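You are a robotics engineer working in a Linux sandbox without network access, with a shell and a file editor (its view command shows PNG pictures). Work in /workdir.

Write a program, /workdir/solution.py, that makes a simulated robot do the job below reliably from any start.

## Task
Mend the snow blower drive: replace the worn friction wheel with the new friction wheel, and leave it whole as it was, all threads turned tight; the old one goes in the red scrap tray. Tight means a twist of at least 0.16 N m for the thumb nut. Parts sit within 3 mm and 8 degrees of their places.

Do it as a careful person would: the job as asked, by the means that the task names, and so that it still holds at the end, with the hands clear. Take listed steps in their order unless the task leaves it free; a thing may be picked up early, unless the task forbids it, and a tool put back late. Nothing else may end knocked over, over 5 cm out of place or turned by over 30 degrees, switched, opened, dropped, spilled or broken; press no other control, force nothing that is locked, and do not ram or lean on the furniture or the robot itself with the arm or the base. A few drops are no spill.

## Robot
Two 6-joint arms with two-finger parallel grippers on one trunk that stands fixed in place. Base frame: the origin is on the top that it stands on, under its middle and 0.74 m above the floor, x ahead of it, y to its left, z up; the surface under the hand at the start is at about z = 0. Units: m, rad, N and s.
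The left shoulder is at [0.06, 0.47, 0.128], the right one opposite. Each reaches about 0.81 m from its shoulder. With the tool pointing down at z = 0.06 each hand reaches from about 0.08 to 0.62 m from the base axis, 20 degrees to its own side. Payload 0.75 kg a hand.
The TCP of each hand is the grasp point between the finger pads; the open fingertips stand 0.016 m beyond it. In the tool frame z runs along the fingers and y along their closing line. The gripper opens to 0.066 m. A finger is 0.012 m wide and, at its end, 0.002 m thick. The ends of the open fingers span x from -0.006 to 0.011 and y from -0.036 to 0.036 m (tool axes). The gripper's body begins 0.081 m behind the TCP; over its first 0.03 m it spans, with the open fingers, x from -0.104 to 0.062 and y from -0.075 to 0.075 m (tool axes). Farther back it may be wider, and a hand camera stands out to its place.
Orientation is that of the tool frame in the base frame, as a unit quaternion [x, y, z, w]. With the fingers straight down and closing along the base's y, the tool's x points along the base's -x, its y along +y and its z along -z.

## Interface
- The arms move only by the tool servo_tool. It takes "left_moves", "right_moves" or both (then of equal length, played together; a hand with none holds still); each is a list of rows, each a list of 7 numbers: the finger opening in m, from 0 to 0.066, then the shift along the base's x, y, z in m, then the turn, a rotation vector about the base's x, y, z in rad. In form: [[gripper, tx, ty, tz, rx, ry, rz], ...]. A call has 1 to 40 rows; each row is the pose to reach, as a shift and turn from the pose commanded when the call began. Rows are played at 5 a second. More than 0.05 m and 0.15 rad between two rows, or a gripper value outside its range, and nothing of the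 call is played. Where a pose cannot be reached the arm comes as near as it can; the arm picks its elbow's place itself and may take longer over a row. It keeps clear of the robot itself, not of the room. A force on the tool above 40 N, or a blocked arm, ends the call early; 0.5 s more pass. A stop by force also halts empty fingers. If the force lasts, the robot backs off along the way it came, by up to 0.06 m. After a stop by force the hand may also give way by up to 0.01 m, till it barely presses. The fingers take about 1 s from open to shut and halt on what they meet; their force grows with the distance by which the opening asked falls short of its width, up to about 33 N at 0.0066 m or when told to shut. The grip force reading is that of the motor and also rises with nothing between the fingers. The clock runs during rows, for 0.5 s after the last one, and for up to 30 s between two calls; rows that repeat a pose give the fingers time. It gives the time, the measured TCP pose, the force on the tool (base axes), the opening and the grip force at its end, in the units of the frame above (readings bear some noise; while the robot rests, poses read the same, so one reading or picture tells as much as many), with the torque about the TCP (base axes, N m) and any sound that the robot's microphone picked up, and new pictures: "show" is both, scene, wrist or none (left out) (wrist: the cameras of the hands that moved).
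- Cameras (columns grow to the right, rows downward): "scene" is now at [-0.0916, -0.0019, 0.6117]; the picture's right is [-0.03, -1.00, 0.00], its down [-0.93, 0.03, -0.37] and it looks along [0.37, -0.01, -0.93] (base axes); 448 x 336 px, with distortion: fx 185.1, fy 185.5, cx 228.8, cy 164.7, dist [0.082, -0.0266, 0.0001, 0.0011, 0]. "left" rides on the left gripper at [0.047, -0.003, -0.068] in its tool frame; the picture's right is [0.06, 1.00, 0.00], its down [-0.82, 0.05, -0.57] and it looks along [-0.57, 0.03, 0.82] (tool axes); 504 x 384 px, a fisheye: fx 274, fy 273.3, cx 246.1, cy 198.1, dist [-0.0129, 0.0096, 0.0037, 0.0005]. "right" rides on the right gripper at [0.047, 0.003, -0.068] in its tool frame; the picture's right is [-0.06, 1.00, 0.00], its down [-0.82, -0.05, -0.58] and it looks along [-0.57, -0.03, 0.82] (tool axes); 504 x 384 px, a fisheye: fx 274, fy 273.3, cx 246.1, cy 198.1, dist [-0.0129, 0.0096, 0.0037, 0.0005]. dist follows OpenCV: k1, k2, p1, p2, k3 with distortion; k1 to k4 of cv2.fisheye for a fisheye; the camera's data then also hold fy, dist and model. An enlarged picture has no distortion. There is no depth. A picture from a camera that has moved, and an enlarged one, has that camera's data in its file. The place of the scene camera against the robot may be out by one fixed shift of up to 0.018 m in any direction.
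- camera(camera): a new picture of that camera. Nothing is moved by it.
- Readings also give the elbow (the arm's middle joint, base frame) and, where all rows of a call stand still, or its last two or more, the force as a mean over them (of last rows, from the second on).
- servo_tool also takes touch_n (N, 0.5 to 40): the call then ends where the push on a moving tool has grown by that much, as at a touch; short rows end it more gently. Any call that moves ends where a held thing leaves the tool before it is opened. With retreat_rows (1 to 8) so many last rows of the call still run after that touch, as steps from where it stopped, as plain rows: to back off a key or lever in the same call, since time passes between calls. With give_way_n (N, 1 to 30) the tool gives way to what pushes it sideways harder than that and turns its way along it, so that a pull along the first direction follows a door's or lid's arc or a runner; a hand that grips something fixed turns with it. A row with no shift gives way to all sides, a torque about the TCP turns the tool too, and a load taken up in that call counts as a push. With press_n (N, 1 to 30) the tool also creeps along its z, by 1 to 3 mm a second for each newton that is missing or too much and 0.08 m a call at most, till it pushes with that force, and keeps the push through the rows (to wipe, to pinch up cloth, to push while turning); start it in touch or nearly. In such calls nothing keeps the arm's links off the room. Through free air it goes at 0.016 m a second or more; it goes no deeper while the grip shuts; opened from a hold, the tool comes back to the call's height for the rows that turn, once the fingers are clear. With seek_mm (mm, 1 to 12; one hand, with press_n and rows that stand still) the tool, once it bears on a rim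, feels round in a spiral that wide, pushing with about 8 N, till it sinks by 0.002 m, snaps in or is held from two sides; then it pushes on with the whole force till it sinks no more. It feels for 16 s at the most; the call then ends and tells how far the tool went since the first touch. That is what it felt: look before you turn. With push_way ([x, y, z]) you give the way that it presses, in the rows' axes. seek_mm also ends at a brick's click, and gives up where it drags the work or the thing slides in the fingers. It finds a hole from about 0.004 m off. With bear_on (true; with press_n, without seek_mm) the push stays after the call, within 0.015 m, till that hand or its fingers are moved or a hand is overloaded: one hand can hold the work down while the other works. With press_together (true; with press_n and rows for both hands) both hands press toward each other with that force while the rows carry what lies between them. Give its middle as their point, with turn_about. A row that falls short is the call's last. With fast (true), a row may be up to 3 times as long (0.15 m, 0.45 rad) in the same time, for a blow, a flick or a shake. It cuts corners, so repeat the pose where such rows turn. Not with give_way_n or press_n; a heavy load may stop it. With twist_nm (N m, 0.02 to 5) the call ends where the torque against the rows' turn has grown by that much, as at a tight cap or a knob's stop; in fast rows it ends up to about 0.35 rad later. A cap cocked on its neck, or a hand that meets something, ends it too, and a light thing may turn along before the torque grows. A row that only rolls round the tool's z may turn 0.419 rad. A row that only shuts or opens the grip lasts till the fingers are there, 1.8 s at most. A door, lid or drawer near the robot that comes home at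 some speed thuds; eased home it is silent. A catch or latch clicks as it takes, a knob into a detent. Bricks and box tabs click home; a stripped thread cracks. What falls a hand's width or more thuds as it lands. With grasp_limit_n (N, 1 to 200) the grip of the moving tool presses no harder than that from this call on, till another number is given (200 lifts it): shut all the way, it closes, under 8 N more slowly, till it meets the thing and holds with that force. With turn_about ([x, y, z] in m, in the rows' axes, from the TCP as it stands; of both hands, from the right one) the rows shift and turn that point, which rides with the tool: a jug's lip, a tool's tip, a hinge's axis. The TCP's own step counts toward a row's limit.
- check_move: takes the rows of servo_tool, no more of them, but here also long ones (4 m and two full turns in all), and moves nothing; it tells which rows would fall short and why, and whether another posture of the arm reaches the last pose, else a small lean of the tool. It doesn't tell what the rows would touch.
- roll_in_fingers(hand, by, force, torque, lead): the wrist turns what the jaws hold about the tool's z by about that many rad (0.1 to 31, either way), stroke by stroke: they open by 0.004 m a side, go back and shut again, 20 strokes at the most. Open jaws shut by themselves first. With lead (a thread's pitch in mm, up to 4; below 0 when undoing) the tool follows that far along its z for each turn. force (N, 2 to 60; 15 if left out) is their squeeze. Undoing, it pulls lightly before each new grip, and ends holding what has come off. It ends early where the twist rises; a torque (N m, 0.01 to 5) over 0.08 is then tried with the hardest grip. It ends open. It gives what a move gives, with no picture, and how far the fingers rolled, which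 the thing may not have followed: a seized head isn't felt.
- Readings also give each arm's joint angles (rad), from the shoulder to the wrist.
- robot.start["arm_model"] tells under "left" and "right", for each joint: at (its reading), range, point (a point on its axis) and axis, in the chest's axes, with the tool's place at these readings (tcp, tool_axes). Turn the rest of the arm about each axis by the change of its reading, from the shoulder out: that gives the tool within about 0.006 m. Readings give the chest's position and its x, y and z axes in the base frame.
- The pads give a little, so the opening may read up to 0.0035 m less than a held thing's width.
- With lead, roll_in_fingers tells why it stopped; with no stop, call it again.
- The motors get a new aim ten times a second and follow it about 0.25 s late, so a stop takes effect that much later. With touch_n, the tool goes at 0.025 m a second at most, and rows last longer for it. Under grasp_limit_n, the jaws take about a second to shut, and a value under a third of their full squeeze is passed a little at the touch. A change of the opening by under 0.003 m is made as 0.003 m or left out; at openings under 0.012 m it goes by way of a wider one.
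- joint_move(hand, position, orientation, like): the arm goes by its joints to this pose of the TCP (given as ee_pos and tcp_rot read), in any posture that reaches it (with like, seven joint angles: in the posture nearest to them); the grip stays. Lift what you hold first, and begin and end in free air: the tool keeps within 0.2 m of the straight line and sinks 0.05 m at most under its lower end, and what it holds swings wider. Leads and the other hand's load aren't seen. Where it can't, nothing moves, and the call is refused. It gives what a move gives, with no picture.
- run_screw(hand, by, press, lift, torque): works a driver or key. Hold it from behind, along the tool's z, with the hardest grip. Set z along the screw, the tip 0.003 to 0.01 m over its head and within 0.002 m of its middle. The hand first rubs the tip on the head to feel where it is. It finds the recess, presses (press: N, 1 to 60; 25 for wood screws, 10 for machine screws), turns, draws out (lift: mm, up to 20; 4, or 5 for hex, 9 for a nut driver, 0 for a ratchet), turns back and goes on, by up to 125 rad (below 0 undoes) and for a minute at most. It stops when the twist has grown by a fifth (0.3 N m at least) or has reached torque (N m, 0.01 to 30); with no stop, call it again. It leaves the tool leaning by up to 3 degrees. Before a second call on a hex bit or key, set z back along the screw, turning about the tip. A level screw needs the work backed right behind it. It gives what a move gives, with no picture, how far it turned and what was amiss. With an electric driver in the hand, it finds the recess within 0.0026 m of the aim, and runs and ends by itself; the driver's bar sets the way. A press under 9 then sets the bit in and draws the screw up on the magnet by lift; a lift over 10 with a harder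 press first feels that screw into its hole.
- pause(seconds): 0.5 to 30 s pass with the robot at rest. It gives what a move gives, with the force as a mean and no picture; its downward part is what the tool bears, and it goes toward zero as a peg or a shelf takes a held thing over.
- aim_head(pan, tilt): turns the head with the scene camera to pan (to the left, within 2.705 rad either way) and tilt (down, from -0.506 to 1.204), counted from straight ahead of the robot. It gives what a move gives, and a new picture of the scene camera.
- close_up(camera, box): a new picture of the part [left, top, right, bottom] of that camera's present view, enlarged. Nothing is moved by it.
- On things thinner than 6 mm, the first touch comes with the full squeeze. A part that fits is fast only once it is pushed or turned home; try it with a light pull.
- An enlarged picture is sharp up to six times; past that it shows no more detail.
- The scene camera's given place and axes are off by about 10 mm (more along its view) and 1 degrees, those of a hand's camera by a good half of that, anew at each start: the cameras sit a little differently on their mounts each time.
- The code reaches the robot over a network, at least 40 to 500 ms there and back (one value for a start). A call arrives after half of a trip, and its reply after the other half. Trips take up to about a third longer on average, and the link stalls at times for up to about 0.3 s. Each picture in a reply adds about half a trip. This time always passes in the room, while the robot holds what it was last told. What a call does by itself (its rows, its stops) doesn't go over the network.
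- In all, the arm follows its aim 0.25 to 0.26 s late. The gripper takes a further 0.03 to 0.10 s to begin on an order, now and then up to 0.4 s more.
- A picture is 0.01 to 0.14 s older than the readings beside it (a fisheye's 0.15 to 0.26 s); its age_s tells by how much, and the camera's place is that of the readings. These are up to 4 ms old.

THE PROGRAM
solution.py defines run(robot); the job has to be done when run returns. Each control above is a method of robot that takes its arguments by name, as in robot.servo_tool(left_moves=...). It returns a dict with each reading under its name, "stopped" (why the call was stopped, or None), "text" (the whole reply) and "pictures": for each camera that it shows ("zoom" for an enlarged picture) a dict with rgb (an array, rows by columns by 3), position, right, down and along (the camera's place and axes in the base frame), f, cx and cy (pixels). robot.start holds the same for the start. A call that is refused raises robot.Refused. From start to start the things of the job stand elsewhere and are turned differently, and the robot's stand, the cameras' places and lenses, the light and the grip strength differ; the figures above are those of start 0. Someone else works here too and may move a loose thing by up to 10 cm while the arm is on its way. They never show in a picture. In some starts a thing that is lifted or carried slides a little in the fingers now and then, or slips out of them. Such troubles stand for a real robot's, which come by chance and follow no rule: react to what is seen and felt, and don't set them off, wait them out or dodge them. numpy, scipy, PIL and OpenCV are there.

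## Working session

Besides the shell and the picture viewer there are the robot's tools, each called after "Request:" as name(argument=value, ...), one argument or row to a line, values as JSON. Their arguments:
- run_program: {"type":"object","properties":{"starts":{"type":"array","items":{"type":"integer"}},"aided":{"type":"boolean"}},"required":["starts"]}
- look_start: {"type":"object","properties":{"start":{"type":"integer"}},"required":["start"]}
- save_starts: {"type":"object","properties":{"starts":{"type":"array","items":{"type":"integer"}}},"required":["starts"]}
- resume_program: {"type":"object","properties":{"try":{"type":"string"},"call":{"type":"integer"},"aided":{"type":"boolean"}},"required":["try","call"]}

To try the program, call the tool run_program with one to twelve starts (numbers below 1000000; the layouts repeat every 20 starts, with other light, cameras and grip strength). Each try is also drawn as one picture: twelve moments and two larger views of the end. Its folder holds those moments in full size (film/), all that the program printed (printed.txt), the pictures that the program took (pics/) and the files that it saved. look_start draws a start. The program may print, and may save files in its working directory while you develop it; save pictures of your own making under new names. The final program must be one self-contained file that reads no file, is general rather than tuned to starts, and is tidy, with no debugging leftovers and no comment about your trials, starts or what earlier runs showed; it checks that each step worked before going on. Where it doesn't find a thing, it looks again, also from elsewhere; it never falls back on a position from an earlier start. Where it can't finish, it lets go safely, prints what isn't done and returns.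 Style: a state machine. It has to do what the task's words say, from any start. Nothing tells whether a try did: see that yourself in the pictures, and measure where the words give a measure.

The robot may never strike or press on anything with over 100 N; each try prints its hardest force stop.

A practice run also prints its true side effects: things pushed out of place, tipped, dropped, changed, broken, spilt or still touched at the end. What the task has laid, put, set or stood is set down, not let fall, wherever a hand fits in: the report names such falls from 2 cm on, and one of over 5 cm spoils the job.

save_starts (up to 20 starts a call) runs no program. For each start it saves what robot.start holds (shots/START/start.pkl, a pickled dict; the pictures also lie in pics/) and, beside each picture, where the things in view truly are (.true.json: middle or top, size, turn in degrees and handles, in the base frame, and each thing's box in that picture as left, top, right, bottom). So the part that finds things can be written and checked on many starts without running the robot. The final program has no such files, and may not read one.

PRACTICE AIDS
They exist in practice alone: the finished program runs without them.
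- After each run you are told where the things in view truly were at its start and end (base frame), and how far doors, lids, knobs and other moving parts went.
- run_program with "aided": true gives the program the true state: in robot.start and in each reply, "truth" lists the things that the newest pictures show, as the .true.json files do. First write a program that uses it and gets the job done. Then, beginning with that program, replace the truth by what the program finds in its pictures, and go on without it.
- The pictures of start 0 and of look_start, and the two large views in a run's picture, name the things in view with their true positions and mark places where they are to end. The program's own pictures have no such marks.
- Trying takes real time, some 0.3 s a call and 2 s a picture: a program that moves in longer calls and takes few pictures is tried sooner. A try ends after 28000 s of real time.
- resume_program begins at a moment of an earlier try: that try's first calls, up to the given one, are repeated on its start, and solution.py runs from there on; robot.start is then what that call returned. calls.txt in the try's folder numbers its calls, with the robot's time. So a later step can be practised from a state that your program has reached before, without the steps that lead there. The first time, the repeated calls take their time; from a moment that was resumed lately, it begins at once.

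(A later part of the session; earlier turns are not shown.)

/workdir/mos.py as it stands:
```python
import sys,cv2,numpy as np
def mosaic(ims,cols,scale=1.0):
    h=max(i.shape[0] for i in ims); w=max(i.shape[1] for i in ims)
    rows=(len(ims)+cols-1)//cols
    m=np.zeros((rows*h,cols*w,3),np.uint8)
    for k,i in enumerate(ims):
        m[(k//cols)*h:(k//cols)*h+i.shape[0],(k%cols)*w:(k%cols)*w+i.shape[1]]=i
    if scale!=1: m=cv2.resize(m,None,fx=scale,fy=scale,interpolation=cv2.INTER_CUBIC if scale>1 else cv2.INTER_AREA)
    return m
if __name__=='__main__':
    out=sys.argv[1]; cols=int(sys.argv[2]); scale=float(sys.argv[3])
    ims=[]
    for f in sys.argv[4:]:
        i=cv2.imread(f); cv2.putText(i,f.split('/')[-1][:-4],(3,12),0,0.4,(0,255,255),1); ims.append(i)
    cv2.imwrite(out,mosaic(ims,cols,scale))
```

```bash
cd /workdir/dev; ls -la; cat build.sh; cat p1_vision.py
```

```text
total 176
drwxr-xr-x 3 agent agent  4096 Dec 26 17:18 .
drwxr-xr-x 8 agent agent  4096 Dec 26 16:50 ..
drwxr-xr-x 2 agent agent  4096 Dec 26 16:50 __pycache__
-rw-r--r-- 1 agent agent  1112 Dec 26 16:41 a1.py
-rw-r--r-- 1 agent agent   483 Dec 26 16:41 a2.py
-rw-r--r-- 1 agent agent   561 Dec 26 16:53 a3.py
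-rw-r--r-- 1 agent agent  1101 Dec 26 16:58 a4.py
-rwxr-xr-x 1 agent agent   129 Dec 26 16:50 build.sh
-rw-r--r-- 1 agent agent   533 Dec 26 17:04 crop.py
-rw-r--r-- 1 agent agent  1120 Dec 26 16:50 devtools.py
-rw-r--r-- 1 agent agent  4179 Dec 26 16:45 fing.py
-rw-r--r-- 1 agent agent  1574 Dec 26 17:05 g2.py
-rw-r--r-- 1 agent agent  1424 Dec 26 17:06 g3.py
-rw-r--r-- 1 agent agent  4993 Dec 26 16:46 geo.py
-rw-r--r-- 1 agent agent  1758 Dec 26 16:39 h.py
-rw-r--r-- 1 agent agent  1139 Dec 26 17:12 lib.py
-rw-r--r-- 1 agent agent  6773 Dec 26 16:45 mounts.pkl
-rw-r--r-- 1 agent agent  6767 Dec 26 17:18 old_p3_hand.py
-rw-r--r-- 1 agent agent 14744 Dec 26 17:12 p1_vision.py
-rw-r--r-- 1 agent agent  3711 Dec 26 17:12 p2_parts.py
-rw-r--r-- 1 agent agent 10904 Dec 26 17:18 p3_hand.py
-rw-r--r-- 1 agent agent 10524 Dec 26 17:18 p4_job.py
-rw-r--r-- 1 agent agent   432 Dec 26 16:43 show.py
-rw-r--r-- 1 agent agent   681 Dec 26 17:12 t1.py
-rw-r--r-- 1 agent agent   687 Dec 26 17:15 t2.py
-rw-r--r-- 1 agent agent   784 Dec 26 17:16 t3.py
-rw-r--r-- 1 agent agent  5457 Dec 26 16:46 v.py
-rw-r--r-- 1 agent agent  2890 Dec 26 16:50 x1.py
-rw-r--r-- 1 agent agent  1609 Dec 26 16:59 x2.py
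-rw-r--r-- 1 agent agent  1549 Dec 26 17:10 x3.py
-rw-r--r-- 1 agent agent  4607 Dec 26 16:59 xbase.py
#!/bin/bash
cd /workdir/dev; cat p1_vision.py p2_parts.py p3_hand.py "$@" > ../solution.py; python3 -m py_compile ../solution.py
import cv2
import numpy as np
from scipy.spatial.transform import Rotation

MM = 1e-3
DEG = np.pi / 180
UP = np.array([0.0, 0.0, 1.0])


# ---------------------------------------------------------------- rigid motions

def pose(rot=None, at=(0, 0, 0)):
    T = np.eye(4)
    if rot is not None:
        T[:3, :3] = rot
    T[:3, 3] = at
    return T


def inverse(T):
    return pose(T[:3, :3].T, -T[:3, :3].T @ T[:3, 3])


def turn(vector):
    return Rotation.from_rotvec(vector).as_matrix()


def rotvec(T):
    return Rotation.from_matrix(T[:3, :3]).as_rotvec()


def carry(T, points):
    return np.asarray(points, float) @ T[:3, :3].T + T[:3, 3]


def motion(x):
    return pose(turn(x[3:]), x[:3])


def flat(at, yaw=0.0):
    return pose(turn(UP * yaw), at)


def yaw_of(T):
    return np.arctan2(T[1, 0], T[0, 0])


def tilt_of(T):
    return np.arccos(np.clip(T[2, 2], -1, 1))


def moved(T, shift):
    return pose(T[:3, :3], T[:3, 3] + shift)


def difference(A, B):
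    """The shift and the turn (base axes) that take pose B to pose A."""
    return np.r_[A[:3, 3] - B[:3, 3], rotvec(A[:3, :3] @ B[:3, :3].T)]


def displaced(T, x):
    return pose(turn(x[3:]) @ T[:3, :3], T[:3, 3] + x[:3])


def wrap(angle, period=2 * np.pi):
    return (angle + period / 2) % period - period / 2


def norm(v):
    return np.linalg.norm(v, axis=-1)


def unit(v):
    return v / (norm(v)[..., None] + 1e-12)


# ---------------------------------------------------------------- pictures

class View:
    """A picture with its camera. `place` is the camera's pose in the base frame."""

    def __init__(self, picture):
        self.rgb = picture['rgb']
        axes = np.array([picture['right'], picture['down'], picture['along']], float).T
        self.place = pose(Rotation.from_matrix(axes).as_matrix(), picture['position'])
        self.f = np.array([picture['f'], picture.get('fy', picture['f'])])
        self.c = np.array([picture['cx'], picture['cy']])
        self.model = picture.get('model')
        self.dist = np.array(picture.get('dist', np.zeros(5)), float)
        self.fingers = None
        self.cues = {}

    def pixels(self, points):
        """Projects points given in the camera's frame."""
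        xy, z, k = points[..., :2], points[..., 2:], self.dist
        if self.model == 'fisheye':
            r = norm(xy)[..., None] + 1e-12
            a = np.arctan2(r, z)
            b = a * a
            q = xy / r * a * (1 + b * (k[0] + b * (k[1] + b * (k[2] + b * k[3]))))
        else:
            q = xy / np.maximum(z, 1e-4)
            if self.model:
                b = np.minimum((q * q).sum(-1, keepdims=True), 2.5)
                q = q * (1 + b * (k[0] + b * k[1]) + 2 * (q @ k[[3, 2]])[..., None]) + b * k[[3, 2]]
        return q * self.f + self.c

    def rays(self, uv):
        """Directions, in the base frame, in which these pixels look."""
        uv = np.asarray(uv, float).reshape(-1, 1, 2)
        K = np.array([[self.f[0], 0, self.c[0]], [0, self.f[1], self.c[1]], [0, 0, 1]])
        if self.model == 'fisheye':
            q = cv2.fisheye.undistortPoints(uv, K, self.dist[:4])
        else:
            q = cv2.undistortPoints(uv, K, self.dist)
        return unit(np.c_[q.reshape(-1, 2), np.ones(len(q))]) @ self.place[:3, :3].T

    def project(self, points):
        return self.pixels(carry(inverse(self.place), points))

    def on_level(self, uv, z):
        d, eye = self.rays(uv), self.place[:3, 3]
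        return eye + d * ((z - eye[2]) / np.minimum(d[:, 2], -1e-3))[:, None]

    def shows(self, points):
        """Which points (base frame) lie inside the picture and not behind the hand's own fingers."""
        local = carry(inverse(self.place), points)
        uv = self.pixels(local)
        size = np.array(self.rgb.shape[1::-1])
        seen = (local[..., 2] > 0.01) & (uv > 4).all(-1) & (uv < size - 5).all(-1)
        if self.fingers is not None:
            for planes in self.fingers:
                seen &= (unit(local) @ planes.T < -0.012).any(-1)
        return seen

    def cue(self, name):
        """The picture as one number a pixel: how light, red, blue, golden or green it is."""
        if name not in self.cues:
            r, g, b = cv2.split(cv2.GaussianBlur(self.rgb.astype(np.float32), (0, 0), 0.7))
            total = r + g + b + 90
            self.cues[name] = {'light': lambda: np.sqrt(total / 3 - 26) / 6,
                               'red': lambda: 2.5 * (r - g) / total,
                               'blue': lambda: 2.5 * (b - r) / total,
                               'gold': lambda: 3.5 * (g - b) / total,
                               'green': lambda: 4.0 * (g - r) / total}[name]()
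        return self.cues[name]

    def sample(self, name, uv):
        uv = uv.astype(np.float32)
        return cv2.remap(self.cue(name), uv[..., 0], uv[..., 1], cv2.INTER_LINEAR,
                         borderMode=cv2.BORDER_REPLICATE)


CUES = ('light', 'red', 'blue', 'gold', 'green')
EDGE = np.dtype([('at', float, 3), ('along', float, 3), ('out', float, 3), ('cue', int), ('sign', int),
                 ('rank', int), ('side', int), ('tag', 'U8')])
NEAR, FAR = 1, -1


def edge(at, along, out, cue, sign, rank=0, side=0, tag=''):
    """Points of an outline. sign is +1 where the cue falls outward, -1 where it rises, 0 for either.
    Rank 0 is used to find a thing, higher ranks only to refine; some edges show only on one side."""
    e = np.zeros(len(at), EDGE)
    e['at'], e['along'], e['out'] = at, along, out
    e['cue'], e['sign'], e['rank'], e['side'], e['tag'] = CUES.index(cue), sign, rank, side, tag
    return e


def ring(radius, z, cue, sign, rank=0, side=0, at=(0, 0), tag=''):
    """A level circle; lengths in mm."""
    a = np.linspace(0, 2 * np.pi, int(np.clip(3 * radius, 24, 120)), endpoint=False)
    out = np.c_[np.cos(a), np.sin(a), 0 * a]
    return edge((np.r_[at, z] + radius * out) * MM, np.cross(UP, out), out, cue, sign, rank, side, tag)


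def line(a, b, out, count, cue, sign, rank=0, side=0, tag=''):
    """A straight edge; lengths in mm."""
    a, b = np.array(a, float), np.array(b, float)
    share = (np.arange(count)[:, None] + 1) / (count + 1)
    return edge((a + (b - a) * share) * MM, unit(b - a), out, cue, sign, rank, side, tag)


class Shape:
    """What can be seen of a thing: its edges, the upright tubes (x, y, bore, radius, foot, top; mm)
    that make up its body, and the posts (x, y, radius, foot, top, cue, sign, rank) whose sides show."""

    def __init__(self, edges=(), tubes=(), posts=()):
        self.edges = np.concatenate([np.zeros(0, EDGE), *edges])
        self.tubes, self.posts = list(tubes), list(posts)

    def __add__(self, other):
        return Shape([self.edges, other.edges], self.tubes + other.tubes, self.posts + other.posts)

    def shifted(self, x, y, z):
        edges = self.edges.copy()
        edges['at'] += np.array([x, y, z]) * MM
        return Shape([edges], [(a + x, b + y, c, d, e + z, f + z) for a, b, c, d, e, f in self.tubes],
                     [(a + x, b + y, c, d + z, e + z, *rest) for a, b, c, d, e, *rest in self.posts])

    def hides(self, points, eye):
        """Which points the body hides from the eye (all in the shape's frame)."""
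        hidden = np.zeros(len(points), bool)
        d = eye - points
        rise = np.where(np.abs(d[:, 2]) < 1e-9, 1e-9, d[:, 2])
        skin = 0.2 * MM
        for x, y, bore, radius, foot, top in np.reshape(self.tubes, (-1, 6)) * MM:
            ends = (np.array([[foot + skin], [top - skin]]) - points[:, 2]) / rise
            t0, t1 = np.clip(np.sort(ends, axis=0), 0, 1)
            q = points[:, :2] - (x, y)
            nearest = np.clip(-(q * d[:, :2]).sum(1) / (norm(d[:, :2]) ** 2 + 1e-12), t0, t1)
            r0, r1, least = (norm(q + d[:, :2] * t[:, None]) for t in (t0, t1, nearest))
            hidden |= (t1 > t0) & (least < radius - skin) & (np.maximum(r0, r1) > (bore + skin) * (bore > 0))
        return hidden

    def outline(self, eye):
        """The edges that can be seen from the eye (in the shape's frame)."""
        edges = [self.edges]
        for x, y, radius, foot, top, cue, sign, rank in self.posts:
            to_eye = eye[:2] / MM - (x, y)
            if norm(to_eye) > 1.5 * radius:
                for side in (-1, 1):
                    a = np.arctan2(to_eye[1], to_eye[0]) + side * np.arccos(radius / norm(to_eye))
                    out = np.array([np.cos(a), np.sin(a), 0])
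                    edges.append(line((x, y, foot) + radius * out, (x, y, top) + radius * out, out,
                                      int(np.clip(top - foot, 4, 20) // 1.5), cue, sign, rank, tag='post'))
        e = np.concatenate(edges)
        e = e[e['side'] * ((eye - e['at']) * e['out']).sum(1) >= 0]
        return e[~self.hides(e['at'], eye)]


def seen_edges(view, shape, T, others=()):
    """The edges of a shape at pose T that the picture should show; `others` are (shape, pose) in the way."""
    eye = view.place[:3, 3]
    e = shape.outline(carry(inverse(T), eye))
    points = carry(T, e['at'])
    keep = view.shows(points)
    for other, place in others:
        keep &= ~other.hides(carry(inverse(place), points), carry(inverse(place), eye))
    return e[keep]


def measure(view, e, T, reach):
    """Looks across each expected edge for the real one; gives its pixel, the normal and whether it was found."""
    uv = view.project(carry(T, e['at']))
    along = unit(view.project(carry(T, e['at'] + 1e-4 * e['along'])) - uv)
    normal = along[:, ::-1] * (1, -1)
    normal *= np.sign(((view.project(carry(T, e['at'] + 1e-4 * e['out'])) - uv) * normal).sum(1))[:, None]
    t = np.arange(-reach - 1.5, reach + 1.6, 0.5)
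    profile = np.zeros((len(e), len(t)))
    for cue in np.unique(e['cue']):
        k = e['cue'] == cue
        profile[k] = view.sample(CUES[cue], uv[k, None] + normal[k, None] * t[:, None])
    step, t = (profile[:, :-4] - profile[:, 4:]) / 2, t[2:-2]
    step = np.where(e['sign'][:, None] == 0, np.abs(step), step * e['sign'][:, None])
    best = np.argmax((step * (1 - 0.4 * (t / reach) ** 2))[:, 1:-1], axis=1) + 1
    a, b, c = (step[np.arange(len(e)), best + i] for i in (-1, 0, 1))
    found = (b > 0.02) & (b >= a) & (b >= c)
    offset = t[best] + 0.25 * (a - c) / np.minimum(a - 2 * b + c, -1e-6)
    return uv + normal * (offset * found)[:, None], normal, found


class Fit:
    """Moves a shape from a guessed pose until its edges lie on those in one or more pictures.

    `spread` is how far the guess may be off: shifts and turns in the frame `pivot`.
    `slack` is how far (m) an edge may lie from its guessed place."""

    def __init__(self, views, shapes, guess, spread, pivot=None, slack=0.006, others=()):
        views, shapes = (x if isinstance(x, list) else [x] for x in (views, shapes))
        pivot = guess if pivot is None else pivot
        self.place = lambda x: pivot @ motion(x) @ inverse(pivot) @ guess
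        prior = np.diag(1 / np.square(spread))
        x = np.zeros(6)
        centre = carry(guess, shapes[0].edges['at'].mean(0))
        reach = max(3.0, slack * views[0].f[0] / norm(centre - views[0].place[:3, 3]))
        reaches = [reach]
        while reaches[-1] > 2:
            reaches.append(max(2, reaches[-1] * 0.62))
        for reach in reaches + [2]:
            rank = 0 if reach > 7 else 1 if reach > 3 else 2
            sets = []
            for view, shape in zip(views, shapes):
                e = seen_edges(view, shape, self.place(x), others)
                e = e[e['rank'] <= rank]
                if len(e):
                    sets.append((view, e, *measure(view, e, self.place(x), reach)))
            if not sets:
                break
            found = np.concatenate([s[4] for s in sets])
            for scale in np.array([0.6, 0.3, 0.22]) * reach:
                r = self.misses(sets, x)
                J = np.array([self.misses(sets, x + h) - r for h in 1e-6 * np.eye(6)]).T * 1e6
                weighted = J.T * found / (scale ** 2 + r ** 2) / 4
                x = x - np.linalg.solve(weighted @ J + prior, weighted @ r + prior @ x)
        self.x, self.pose = x, self.place(x)
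        self.edges, self.hit, self.doubt = np.zeros(0, EDGE), np.zeros(0, bool), np.array(spread)
        if sets:
            self.edges = np.concatenate([s[1] for s in sets])
            self.hit = found & (np.abs(self.misses(sets, x)) < 1.3)
            self.doubt = np.sqrt(np.diag(np.linalg.inv(weighted @ J + prior)))

    def misses(self, sets, x):
        T = self.place(x)
        return np.concatenate([((view.project(carry(T, e['at'])) - uv) * normal).sum(1)
                               for view, e, uv, normal, _ in sets])

    def share(self, tag=None, least=12):
        """The share of the main edges, or of those with a tag, that were found where they belong."""
        k = self.edges['rank'] == 0 if tag is None else self.edges['tag'] == tag
        return self.hit[k].sum() / max(k.sum(), least)


def contrast(view, e, points, width):
    """For each row of points (base frame) of the edges e, from -1 to 1: how well the picture bears them out."""
    inner, outer = (view.project(points + s * width * e['out']) for s in (-1, 1))
    seen = view.shows(points)
    score = np.zeros(points.shape[:-1])
    for cue in np.unique(e['cue']):
        k = e['cue'] == cue
        score[:, k] = view.sample(CUES[cue], inner[:, k]) - view.sample(CUES[cue], outer[:, k])
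    score = np.where(e['sign'] == 0, np.abs(score) * 2, score * e['sign'])
    return (np.clip(score / 0.3, -1, 1) * seen).sum(1) / np.maximum(seen.sum(1), 0.6 * len(e))


def search(view, shape, guess, span, step, yaws=(0.0,), count=3):
    """Tries a shape at level shifts (and yaws) from a guessed pose; gives the best (score, pose) pairs."""
    ticks = np.arange(-span, span + step / 2, step)
    shifts = np.stack(np.meshgrid(ticks, ticks, [0.0]), -1).reshape(-1, 3)
    shifts = shifts[norm(shifts) <= span + step]
    found = []
    for yaw in yaws:
        T = guess @ flat((0, 0, 0), yaw)
        e = shape.outline(carry(inverse(T), view.place[:3, 3]))
        e = e[e['rank'] == 0]
        e = e[::len(e) // 70 + 1]
        e['out'] = e['out'] @ T[:3, :3].T
        points = carry(T, e['at'])
        scores = np.concatenate([contrast(view, e, points + part[:, None], 0.8 * step)
                                 for part in np.array_split(shifts, len(shifts) // 3000 + 1)])
        found += [(scores[i], moved(T, shifts[i])) for i in np.argsort(-scores)[:40 * count]]
    best = []
    for score, T in sorted(found, key=lambda f: -f[0]):
        if len(best) < count and all(norm((T - other)[:3, 3]) > 4 * step for _, other in best):
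            best.append((score, T))
    return best
```

```bash
cd /workdir/dev; cat p2_parts.py; cat p3_hand.py
```

```text
# ---------------------------------------------------------------- the parts (mm, each from its own underside)

THIRD = 2 * np.pi / 3
STUDS = [(50 * np.cos(k * THIRD), 50 * np.sin(k * THIRD)) for k in range(3)]

WHEEL_BODY = [(0, 0, 11.5, 20, 0, 24), (0, 0, 11.5, 64, 0, 3), (0, 0, 63.6, 75, 0, 13.5)]

BEARING = Shape([ring(17.05, 12, 'blue', 1, tag='bearing'), ring(12.0, 12, 'blue', -1, 1, tag='bearing'),
                 ring(20, 11.5, 'light', 0, 2, FAR)], [(0, 0, 8.7, 19.8, 0, 12)])
NUT = Shape([ring(12.85, 31.6, 'red', 1, 0, FAR, tag='nut'), ring(12.85, 19.9, 'red', 1, tag='nut'),
             ring(8, 0.3, 'gold', 1, 1, NEAR, tag='foot')],
            [(0, 0, 0, 12.85, 19.9, 32), (0, 0, 0, 8, 0, 20)],
            [(0, 0, 13, 20, 31, 'red', 1, 1), (0, 0, 8, 0, 20, 'gold', 1, 1)])
PLATE = Shape([ring(61.5, 3, 'light', 0, tag='plate'), ring(25.6, 15.5, 'light', 0, 2),
               ring(21.5, 15.5, 'light', 0, 2),
               *(ring(4.4, 3, 'light', 0, 1, at=at, tag='hole') for at in STUDS)],
              [(0, 0, 21, 61.5, 0, 3), (0, 0, 21, 25.6, 0, 15.5)])
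WORN = Shape([ring(63.6, 3, 'red', 1, tag='worn'), ring(63.5, 13.4, 'red', 1, 0, NEAR, tag='worn'),
              ring(63.4, 13.4, 'light', -1, 2, FAR), ring(73.9, 13.4, 'light', 0, 2, FAR),
              ring(20, 23.3, 'light', 0, 2), ring(11.8, 23.3, 'light', 0, 2)], WHEEL_BODY)
NEW = Shape([ring(63.6, 3, 'gold', 1, tag='new'), ring(63.5, 13.4, 'gold', 1, 0, NEAR, tag='new'),
             ring(75.3, 13.3, 'light', -1, 0, FAR, tag='tyre'), ring(75.6, 1, 'light', -1, 0, NEAR, tag='tyre'),
             ring(19.9, 23.9, 'light', 0, 2), ring(12.3, 23.9, 'light', 0, 2),
             *(ring(4, 3, 'gold', -1, 1, at=at, tag='hole') for at in STUDS)], WHEEL_BODY)
CLAMPED_PLATE = Shape([ring(61.5, 3, 'light', 1, tag='plate'), ring(25.6, 15.5, 'light', 0, 2)], PLATE.tubes)
SHAFT = Shape([ring(6.95, 119.3, 'light', 0, 2, tag='shaft'),
               *(ring(3, 69.6, 'light', 0, 2, at=at, tag='stud') for at in STUDS)],
              [(0, 0, 0, 8.5, 50, 118), (0, 0, 0, 10.5, 50, 105), (0, 0, 0, 59.6, 44, 50)])
FLANGE = Shape([ring(59.6, 50, 'light', 0, tag='flange')])
SIDES = [np.array(v) for v in ((1, 0, 0), (0, 1, 0), (-1, 0, 0), (0, -1, 0))]
TRAY = Shape([line(95 * (out - along) + z * UP, 95 * (out + along) + z * UP, out, 24, 'red', 1, side=side)
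              for out, along in zip(SIDES, SIDES[1:] + SIDES[:1]) for z, side in ((25, FAR), (1, NEAR))])

FINGER_TIP = [(9.1, 1.6, 15.2), (9.1, 0, 15.2), (-0.5, 0, 14.9)]
FINGER_SIDES = [((16.25, 16.85, -20), FINGER_TIP[0]), (FINGER_TIP[1], FINGER_TIP[2]),
                (FINGER_TIP[2], (-22.4, 6.05, -45))]
FINGER_INSIDE = np.array([3, 12, -15])


def finger_sides(width):
    """For each finger, the straight edges (tool frame, mm) of its outline in the hand's camera, and a point in it."""
    for side in (-1, 1):
        def put(p):
            return (np.array(p) + (0, width / MM / 2, 0)) * (1, side, 1)
        yield [(put(a), put(b)) for a, b in FINGER_SIDES], put(FINGER_INSIDE)


def finger_planes(width, mount):
    """For each finger, the inward normals (camera frame) of the planes that bound what it hides."""
    for sides, inside in finger_sides(width):
        normals = np.array([unit(np.cross(*carry(inverse(mount), np.array(s) * MM))) for s in sides])
        yield normals * np.sign(normals @ carry(inverse(mount), inside * MM))[:, None]


def finger_shape(width, mount):
    edges = []
    for (sides, _), planes in zip(finger_sides(width), finger_planes(width, mount)):
        for (a, b), inward, count in zip(sides, planes, (25, 6, 25)):
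            edges.append(line(a, b, -mount[:3, :3] @ inward, count, 'light', -1))
    return Shape(edges)


# ---------------------------------------------------------------- an arm with its gripper and camera

OPEN = 0.066
PAD = np.array([0.002, 0.0, 0.009])
WRIST, STRETCH, FOLD = 0.2, 0.595, 0.19
SWING_IN, SWING_OUT, ROLL = 1.315, 1.1, 2.88
JOINTS = [0, 1, 3, 4, 5, 6]
FRICTION_BAND = np.array([0.0045, 0.009, 0.007, 0.0025, 0.002, 0.003])
CAMERA_MOUNT = {'left': pose(turn([-0.4895, -0.4618, 1.4596]), [0.0470, -0.0028, -0.0690]),
                'right': pose(turn([-0.4688, -0.4982, 1.5750]), [0.0471, 0.0028, -0.0686])}


class Trouble(Exception):
    """A step did not work."""


class Slip(Trouble):
    """What the hand held has left it."""


def pointing_down(heading, lean=0.0):
    """Tool axes with the camera looking toward `heading`; `lean` swings the fingers that way, too."""
    ch, sh, cl, sl = np.cos(heading), np.sin(heading), np.cos(lean), np.sin(lean)
    return np.array([[-ch * cl, -sh, ch * sl], [-sh * cl, ch, sh * sl], [-sl, 0, -cl]])


def heading_of(tool):
    return np.arctan2(-tool[0, 1], tool[1, 1])


def pads_at(point, axes):
    """The tool pose that has the middle of its finger pads at a point."""
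    return pose(axes, point - axes @ PAD)


class Link:
    """The robot, with its newest readings."""

    def __init__(self, robot):
        self.robot, self.last = robot, dict(robot.start)

    def call(self, name, **arguments):
        try:
            reply = getattr(self.robot, name)(**arguments)
        except self.robot.Refused as refusal:
            raise Trouble(f'{name} was refused: {refusal}')
        self.last.update(reply)
        return reply


class Hand:
    """Poses given to and by a hand are true ones: the motors' readings plus the error that its camera has seen."""

    def __init__(self, link, side):
        self.link, self.side = link, side
        model, chest = link.last['arm_model'][side], np.array(link.last['chest position'])
        self.zero = np.array(model['at'])[JOINTS]
        self.hinges = np.array(model['point'])[JOINTS] + chest
        self.axes = unit(np.array(model['axis'])[JOINTS])
        self.tool_at_zero = pose(Rotation.from_matrix(np.array(model['tool_axes']).T).as_matrix(),
                                 model['tcp'] + chest)
        self.shoulder = self.hinges[1]
        self.mount = CAMERA_MOUNT[side]
        self.error, self.known_errors = np.zeros(6), []
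        self.friction = np.zeros(6)
        self.opening = OPEN
        self.held = None

    # readings

    def read(self, name):
        return np.array(self.link.last[f'{self.side}_{name}'])

    @property
    def joints(self):
        return self.read('joint angles')[JOINTS]

    @property
    def reading(self):
        return pose(Rotation.from_quat(self.read('tcp_rot')).as_matrix(), self.read('ee_pos'))

    @property
    def tool(self):
        return displaced(self.reading, self.error)

    @property
    def height(self):
        return self.tool[2, 3]

    @property
    def width(self):
        return float(self.read('width'))

    # reach

    def azimuth(self, tool):
        wrist = carry(tool, (0, 0, -WRIST)) - self.shoulder
        return np.arctan2(wrist[1], wrist[0])

    def roll(self, tool):
        return wrap(heading_of(tool) - self.azimuth(tool))

    def spare(self, *tools):
        """How far (m) these tool poses lie inside the arm's reach."""
        margins = []
        for tool in tools:
            wrist = carry(tool, (0, 0, -WRIST)) - self.error[:3] - self.shoulder
            wrist += np.cross(self.error[3:], WRIST * tool[:3, 2])
            inward, radius = np.arctan2(wrist[1], wrist[0]) * -np.sign(self.shoulder[1]), norm(wrist[:2])
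            margins += [STRETCH - norm(wrist), radius - FOLD, norm(tool[:2, 3] - self.shoulder[:2]) - 0.85 * FOLD,
                        (SWING_IN - inward) * radius, (SWING_OUT + inward) * radius,
                        ROLL - abs(self.roll(tool) - self.error[5])]
        return min(margins)

    def easing(self, *tools):
        """The least tilt about the TCP that brings these tool poses into reach."""
        for angle in np.arange(0, 40) * DEG:
            tilts = [np.r_[0, 0, 0, np.cos(a), np.sin(a), 0] * angle for a in np.arange(0, 360, 15) * DEG]
            spare = [self.spare(*(displaced(tool, tilt) for tool in tools)) for tilt in tilts]
            if max(spare) >= 0:
                return tilts[np.argmax(spare)]
        raise Trouble(f'the {self.side} hand cannot reach {tools[0][:3, 3].round(2)}')

    def jacobian(self):
        T, axes, hinges = np.eye(4), [], []
        for axis, hinge, angle in zip(self.axes, self.hinges, self.joints - self.zero):
            axes.append(T[:3, :3] @ axis)
            hinges.append(carry(T, hinge))
            rot = turn(axis * angle)
            T = T @ pose(rot, hinge - rot @ hinge)
        return np.vstack([np.cross(axes, (T @ self.tool_at_zero)[:3, 3] - hinges).T, np.transpose(axes)])

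    # moving

    def servo(self, rows, **options):
        before = self.joints
        reply = self.link.call('servo_tool', **{f'{self.side}_moves': np.asarray(rows, float).tolist()}, **options)
        change = self.joints - before
        self.friction = np.where(np.abs(change) > 0.003, np.sign(change), self.friction)
        if self.held and (self.width < 0.004 or 'left the tool' in (reply['stopped'] or '')):
            raise Slip(f'the {self.held.name} slipped out of the fingers')
        return reply

    def path(self, target, step):
        """Shifts and turns that lead straight to a tool pose, with the wrist rolling the way it can."""
        start = self.reading
        goal = pose(turn(-self.error[3:]) @ target[:3, :3], target[:3, 3] - self.error[:3])
        swings = [rotvec(T[:3, :3] @ pointing_down(heading_of(T)).T) for T in (start, goal)]
        twist = self.roll(goal) - self.roll(start) + self.azimuth(goal) - self.azimuth(start)
        shift = goal[:3, 3] - start[:3, 3]
        count = int(max(1, np.ceil(norm(shift) / step), np.ceil((abs(twist) + norm(swings[1] - swings[0])) / 0.135)))
        return [np.r_[shift * s, rotvec(turn(swings[0] * (1 - s) + swings[1] * s)
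                                        @ pointing_down(heading_of(start) + twist * s) @ start[:3, :3].T)]
                for s in np.arange(1, count + 1) / count]

    def move(self, target, step=0.025, exact=False, **options):
        """Goes straight toward a tool pose. `exact` first takes up the joints' friction, for fine moves."""
        path = self.path(target, step)
        for _ in range(len(path) // 20):
            reply = self.servo([[self.opening, *way] for way in path[:20]], **options)
            if reply['stopped']:
                return reply
            path = self.path(target, step)
        before, friction = self.joints, self.friction
        if exact:
            J = self.jacobian()
            wanted = np.linalg.solve(J.T @ J + 1e-6 * np.eye(6), J.T @ path[-1])
            extra = FRICTION_BAND * (np.sign(wanted) - friction) * np.clip(np.abs(wanted) / 0.0015 - 0.4, 0, 1)
            path = [way + J @ extra * min(1, (k + 1) / 2) for k, way in enumerate(path + path[-1:])]
        reply = self.servo([[self.opening, *way] for way in (path + path[-1:])[:40]], **options)
        if exact:
            self.friction = np.clip(friction + (wanted + extra - (self.joints - before)) / FRICTION_BAND, -1, 1)
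        return reply

    def go(self, target, near=0.003, step=0.025):
        """Moves to a tool pose and corrects until it is there, level errors counting most."""
        for _ in range(5):
            reply = self.move(target, step, exact=True)
            if reply['stopped']:
                raise Trouble(f'the {self.side} hand was stopped on its way: {reply["stopped"]}')
            miss = norm(difference(target, self.tool) * (1, 1, 0.5, 0.06, 0.06, 0.06))
            if miss < near:
                return
        if miss > near + 0.006:
            raise Trouble(f'the {self.side} hand does not get to {target[:3, 3].round(2)}')

    def rise(self, height, step=0.01):
        """Lifts the tool straight up to at least this height, as far as the arm reaches."""
        start = self.tool
        target = moved(start, UP * (height + 0.003 - self.height))
        target = displaced(target, self.easing(target))
        for _ in range(3):
            if self.height < height:
                self.move(target, step, exact=True)

    def lower(self, height, force=4.0):
        """Goes down until the tool bears on something; gives whether it did so above this height."""
        touched = np.inf
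        for _ in range(8):
            reply = self.move(moved(self.tool, UP * (height - 0.008 - self.height)), 0.004, touch_n=force)
            if self.height < height:
                return False
            if reply['stopped'] and touched - self.height < 0.001:
                break
            touched = self.height
        return True

    def shift(self, way, **options):
        return self.servo([[self.opening, *way, 0, 0, 0]] * 2, **options)

    def grip(self, opening, rest=2):
        self.opening = min(opening, OPEN)
        self.servo([[self.opening, 0, 0, 0, 0, 0, 0]] * rest)

    # seeing

    def look(self):
        view = View(self.link.call('camera', camera=self.side)['pictures'][self.side])
        view.reading = view.place @ inverse(CAMERA_MOUNT[self.side])
        view.reading[:3, 3] = self.reading[:3, 3]
        view.tool = displaced(view.reading, self.error)
        view.place = view.tool @ self.mount
        view.fingers = list(finger_planes(self.width, self.mount))
        return view

    def calibrate(self):
        """Finds how the camera sits on the hand from the outline of the fingers at two openings."""
        views, shapes = [], []
        for opening in (0.03, OPEN):
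            self.grip(opening, rest=4)
            view = self.look()
            view.place, view.fingers = self.mount, None
            views.append(view)
            shapes.append(finger_shape(self.width, self.mount))
        fit = Fit(views, shapes, np.eye(4), [0.004, 0.004, 0.007, 0.008, 0.008, 0.008], self.mount, slack=0.011)
        if fit.share() > 0.6:
            self.mount = inverse(fit.pose) @ self.mount
        return fit.share() > 0.6

    def correct(self, view, seen, true):
        """Takes in that a thing which truly has one pose was seen at another."""
        tool = true @ inverse(seen) @ view.tool
        self.error = difference(tool, view.reading)
        view.tool, view.place = tool, tool @ self.mount

    def remember(self):
        self.known_errors.insert(0, (self.tool, self.error))

    def recall(self, target):
        """Takes up the error that was measured nearest to a tool pose."""
        if self.known_errors:
            apart = [norm(difference(target, tool) * (1, 1, 1, 0.1, 0.1, 0.1)) for tool, _ in self.known_errors]
            self.error = self.known_errors[np.argmin(apart)][1]
```

```bash
cd /workdir/dev; cat p4_job.py; cat devtools.py; cat lib.py
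```

```text
# ---------------------------------------------------------------- the table, as the scene camera shows it

CELL = 0.005
GRID = np.stack(np.meshgrid(np.arange(-0.1, 0.7, CELL), np.arange(-0.75, 0.75, CELL), [0.0]), -1)[:, :, 0]


def distance_to(mask):
    return cv2.distanceTransform((~mask).astype(np.uint8), cv2.DIST_L2, 5) * CELL


def clutter(view):
    """Which cells of the table show anything but a plain surface."""
    image = np.log(cv2.GaussianBlur(view.rgb.astype(np.float32), (0, 0), 0.8) + 20)
    slope = np.hypot(cv2.Sobel(image, -1, 1, 0), cv2.Sobel(image, -1, 0, 1)).max(-1) / 8
    uv = view.project(GRID).astype(np.float32)
    return cv2.remap(slope, uv[..., 0], uv[..., 1], cv2.INTER_LINEAR, borderValue=1) > 0.035


def covered(view, at, radius, height):
    """Which cells of the table an upright cylinder hides."""
    eye = view.place[:3, 3]
    return np.any([norm((GRID + (eye - GRID) * z / eye[2] - at)[..., :2]) < radius
                   for z in np.linspace(0, height, 6)], axis=0)


def level(T, z):
    return flat((T[0, 3], T[1, 3], z), yaw_of(T))


# ---------------------------------------------------------------- the job

CLEAR = 0.132
TURNS, PITCH = 6.1, 1.25 * MM
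TIGHT = 0.16


class Part:
    """`state` is fitted, held, lying, lost or scrapped. Lengths are in mm; `seat` is its place on the drive."""

    def __init__(self, name, shape, tag, radius, width, grip, seat):
        self.name, self.shape, self.tag = name, shape, tag
        self.radius, self.width, self.grip = radius * MM, width * MM, grip * MM
        self.seat = np.array(seat) * MM
        self.holes = 'hole' in shape.edges['tag']
        self.state, self.pose, self.grasp, self.hand = 'fitted', None, None, None

    def tool(self, place, heading, lean=0.0):
        """The tool pose that holds the part where it stands at `place`."""
        return pads_at(place[:3, 3] + self.grip * UP, pointing_down(heading, lean))

    def opening(self):
        return min(OPEN, self.width + 0.018)


class Job:
    def __init__(self, robot):
        self.link = Link(robot)
        self.hands = [Hand(self.link, side) for side in ('right', 'left')]
        self.bearing = Part('bearing', BEARING, 'bearing', 20, 39, 8, (0, 0, 105))
        self.nuts = [Part('thumb nut', NUT, 'nut', 14, 25.4, 25, (*at, 56)) for at in STUDS]
        self.plate = Part('clamp plate', PLATE, 'plate', 62, 51.5, 11, (0, 0, 53))
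        self.worn = Part('worn wheel', WORN, 'worn', 76, 39.2, 16, (0, 0, 50))
        self.new = Part('new wheel', NEW, 'new', 76, 39.2, 16, (0, 0, 50))
        self.new.state = 'lying'
        self.parts = [self.bearing, *self.nuts, self.plate, self.worn, self.new]
        self.scene_shift = np.zeros(3)
        self.drive = self.tray = self.room = None
        self.busy = None

    # the drive

    def seat(self, part):
        return self.drive @ flat(part.seat)

    def drive_shape(self):
        shape = SHAFT
        if self.worn.state != 'fitted' and self.new.state != 'fitted':
            shape = shape + FLANGE
        for part in self.parts:
            if part.state == 'fitted':
                own = CLAMPED_PLATE if part is self.plate else part.shape.without('hole')
                shape = shape + own.shifted(*part.seat / MM)
        return shape

    def sight_drive(self, hand, view=None, slack=0.006):
        """Learns the hand's error from how its camera sees the drive."""
        view = view or hand.look()
        others = [(hand.held.shape, view.tool @ hand.held.grasp)] if hand.held else []
        spread = np.array([0.003, 0.003, 0.003, 0.015, 0.015, 0.015]) * slack / 0.006
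        fit = Fit(view, self.drive_shape(), self.drive, spread, pose(None, view.tool[:3, 3]), slack, others)
        note('drive', hand, fit)
        if fit.share() < 0.55:
            raise Trouble('the drive does not look as it should')
        hand.correct(view, fit.pose, self.drive)
        hand.remember()
        return fit

    def meet_drive(self, hand):
        """A hand's first look at the drive, whose place only the scene camera has given so far."""
        above = pose(None, self.drive[:3, 3] + 0.19 * UP)
        self.travel(hand, pose(pointing_down(hand.azimuth(above)), above[:3, 3]))
        view, shape = hand.look(), self.drive_shape()
        found = search(view, shape, self.drive, 0.06, 0.003, np.arange(-15, 16, 5) * DEG)
        fit = max((Fit(view, shape, T, [0.01, 0.01, 0.01, 0.05, 0.05, 0.08], slack=0.01) for _, T in found),
                  key=Fit.share)
        note('meet', hand, fit)
        if fit.share() < 0.55:
            raise Trouble('the hand camera does not find the drive')
        if not any(other.known_errors for other in self.hands):
            shift = (fit.pose @ flat(0.1 * UP) - self.drive)[:3, 3] * (1, 1, 0)
            self.scene_shift += shift
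            self.drive = flat(self.drive[:3, 3] + shift, yaw_of(fit.pose))
        hand.correct(view, fit.pose, self.drive)
        hand.remember()

    # the scene camera

    def scene(self):
        view = View(self.link.call('camera', camera='scene')['pictures']['scene'])
        view.place = moved(view.place, self.scene_shift)
        return view

    def scan(self, shape, step, yaws, least, what):
        """Finds a thing anywhere on the table; turns the head if it is not seen."""
        for pan in (0.0, -0.6, 0.6):
            if abs(self.link.last['head pan, tilt'][0] - pan) > 0.1:
                self.link.call('aim_head', pan=pan, tilt=1.2)
            view = self.scene()
            score, T = search(view, shape, flat((0.25, pan / -2 * -1, 0)), 0.45, step, yaws, 1)[0]
            if score > least:
                return Fit(view, shape, T, [0.01, 0.01, 1e-4, 1e-4, 1e-4, 0.1], slack=0.008).pose
        raise Trouble(f'the {what} is not to be seen')

    def find_tray(self):
        self.tray = self.scan(TRAY, 0.01, np.arange(0, 90, 10) * DEG, 0.6, 'scrap tray')

    def map_room(self):
        """How far each cell of the table is from its edge or any thing, and from things that may be tall."""
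        view = self.scene()
        marks = clutter(view)
        wheel = covered(view, self.new.pose[:3, 3], 0.1, 0.02)
        marks &= ~wheel
        known = covered(view, self.tray[:3, 3], 0.145, 0.025) | covered(view, self.drive[:3, 3], 0.095, 0.1)
        dense = cv2.blur((marks & ~known).astype(np.float32), (9, 9)) > 0.45
        _, patches = cv2.connectedComponents((distance_to(marks) > 0.012).astype(np.uint8))
        table = patches == np.argmax(np.bincount(patches[(patches > 0) & (norm(GRID - self.drive[:3, 3]) < 0.3)]))
        for hand in self.hands:
            beside = patches[norm(GRID - hand.shoulder * (1, 1, 0) - (0.22, 0, 0)) < CELL].max()
            table |= (patches == beside) & (beside > 0)
        self.room = distance_to(~table) + 0.012, distance_to(dense)

    def free_spots(self, part):
        """Places where a part can be put down, nearest to the drive first."""
        low, tall = self.room
        away = norm(GRID - self.drive[:3, 3])
        free = (low > part.radius + 0.035) & (tall > 0.125) & (away > max(0.16, part.radius + 0.13))
        for other in self.parts:
            if other.state == 'lying' and other is not part:
                free &= norm((GRID - other.pose[:3, 3])[..., :2]) > part.radius + other.radius + 0.035
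        free[1::2], free[:, 1::2] = False, False
        return GRID[free][np.argsort(away[free])]

    # getting about

    def use(self, hand):
        """Makes way for a hand."""
        if self.busy not in (None, hand):
            self.rest(self.busy)
        self.busy = hand

    def rest(self, hand):
        place = pose(pointing_down(0), hand.shoulder * (1, 1, 0) + (0.2, 0, 0.29))
        hand.rise(0.17)
        hand.move(place)

    def travel(self, hand, target):
        """Goes to a tool pose, or as near to its tilt as the arm reaches, by way of a safe height."""
        self.use(hand)
        hand.recall(target)
        safe = CLEAR + (max(0.016, norm(hand.held.grasp[:3, 3])) if hand.held else 0.016)
        way = difference(target, hand.tool)
        if norm(way[:2]) > 0.03 or norm(way[3:]) > 0.3:
            hand.rise(safe)
            above = moved(target, UP * max(0, safe - target[2, 3]))
            hand.go(displaced(above, hand.easing(above)), near=0.02)
        hand.go(displaced(target, hand.easing(target)), near=0.004)

    def plan(self, part, start, ends, hands=None):
        """Picks the hand and the least lean that take a part from one place to one of some others.
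        Gives the hand and its tool poses at both ends."""
        locked = part.holes and ends[0][2, 3] > 0.03
        headings = np.arange(-180, 180, 10) * DEG

        def cost(hand, place, heading, lean):
            tool = part.tool(place, heading, lean)
            spare = hand.spare(tool, moved(tool, UP * (CLEAR - place[2, 3]) * (place[2, 3] > 0.03)))
            return np.inf if spare < 0 else abs(hand.roll(tool)) + 60 * max(0, 0.03 - spare)

        for size in np.arange(0, 36, 3) * DEG:
            options = []
            for hand in hands or self.hands:
                for lean in {size, -size}:
                    first = np.array([cost(hand, start, heading, lean) for heading in headings])
                    if np.isinf(first.min()):
                        continue
                    near = [end for end in ends if size or hand.spare(moved(part.tool(end, 0), 0 * UP)) > 0.01 or len(ends) < 4]
                    for end in near:
                        if locked:
                            turned = headings + yaw_of(end) - yaw_of(start)
                            total = first + [cost(hand, end, heading, lean) for heading in turned]
                            a = np.argmin(total)
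                            best = total[a], turned[a]
                        else:
                            second = [cost(hand, end, heading, lean) for heading in headings]
                            a = np.argmin(first)
                            best = first[a] + min(second), headings[np.argmin(second)]
                        if np.isfinite(best[0]):
                            options.append((best[0], hand, part.tool(start, headings[a], lean),
                                            part.tool(end, best[1], lean)))
                            if not locked:
                                break
            if options:
                return min(options, key=lambda option: option[0])[1:]
        raise Trouble(f'no hand can move the {part.name}')
import pickle, time, glob, sys, numpy as np, cv2
np.set_printoptions(precision=4,suppress=True,linewidth=170)
class Rec:
    def __init__(s,robot):
        s.r=robot; s.log=[('start',{},robot.start)]; s.start=robot.start; s.Refused=robot.Refused; s.n=0
    def __getattr__(s,n):
        if n.startswith('__'): raise AttributeError(n)
        def f(**k):
            t=time.time(); o=getattr(s.r,n)(**k); o['wall']=time.time()-t
            s.log.append((n,k,o)); s.n+=1
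            return o
        return f
    def save(s): pickle.dump(s.log,open('log.pkl','wb'))
def extra(o):
    keys=('time','left_','right_','chest','head pan','right joints allow','left joints allow')
    return [l for l in o['text'].split('\n') if not l.startswith(keys)]
def overlay(S,view,shape,T,others=(),fit=None):
    im=view.rgb[...,::-1].copy(); e=S['seen_edges'](view,shape,T,others)
    hit=np.ones(len(e),bool)
    if fit is not None: e,hit=fit.edges,fit.hit
    for u,h in zip(view.project(S['carry'](T,e['at'])),hit): cv2.circle(im,tuple(np.round(u*16).astype(int)),11,(0,255,0) if h else (255,0,255),-1,cv2.LINE_AA,4)
    return im
import sys,pickle,json,glob,time; sys.path.insert(0,'/workdir'); sys.path.insert(0,'/workdir/dev')
from mos import mosaic
for _f in ('p1_vision.py','p2_parts.py','p3_hand.py'): exec(compile(open('/workdir/dev/'+_f).read(),_f,'exec'))
np.set_printoptions(precision=4,suppress=True,linewidth=170)
def load(run,start="*"): return pickle.load(open(glob.glob(f'/workdir/runs/{run:03d}_start{start}/log.pkl')[0],'rb'))
def shot(k):
    s=pickle.load(open(f'/workdir/shots/{k}/start.pkl','rb')); T={}
    for t in json.load(open(f'/workdir/shots/{k}/pics/000_scene.true.json'))['things']: T[t['name']]=t
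    return s,T
def draw(view,fit=None,shape=None,T=None,im=None):
    im=view.rgb[...,::-1].copy() if im is None else im
    if fit is not None: e,hit,T=fit.edges,fit.hit,fit.pose
    else: e=seen_edges(view,shape,T); hit=np.ones(len(e),bool)
    for u,h in zip(view.project(carry(T,e['at'])),hit): cv2.circle(im,tuple(np.round(u*16).astype(int)),10,(0,255,0) if h else (255,0,255),-1,cv2.LINE_AA,4)
    return im
def save(ims,cols,scale=1): cv2.imwrite('/workdir/pics/m.png',mosaic(ims,cols,scale))
U6=np.array([1e3,1e3,1e3,57.3,57.3,57.3])
```

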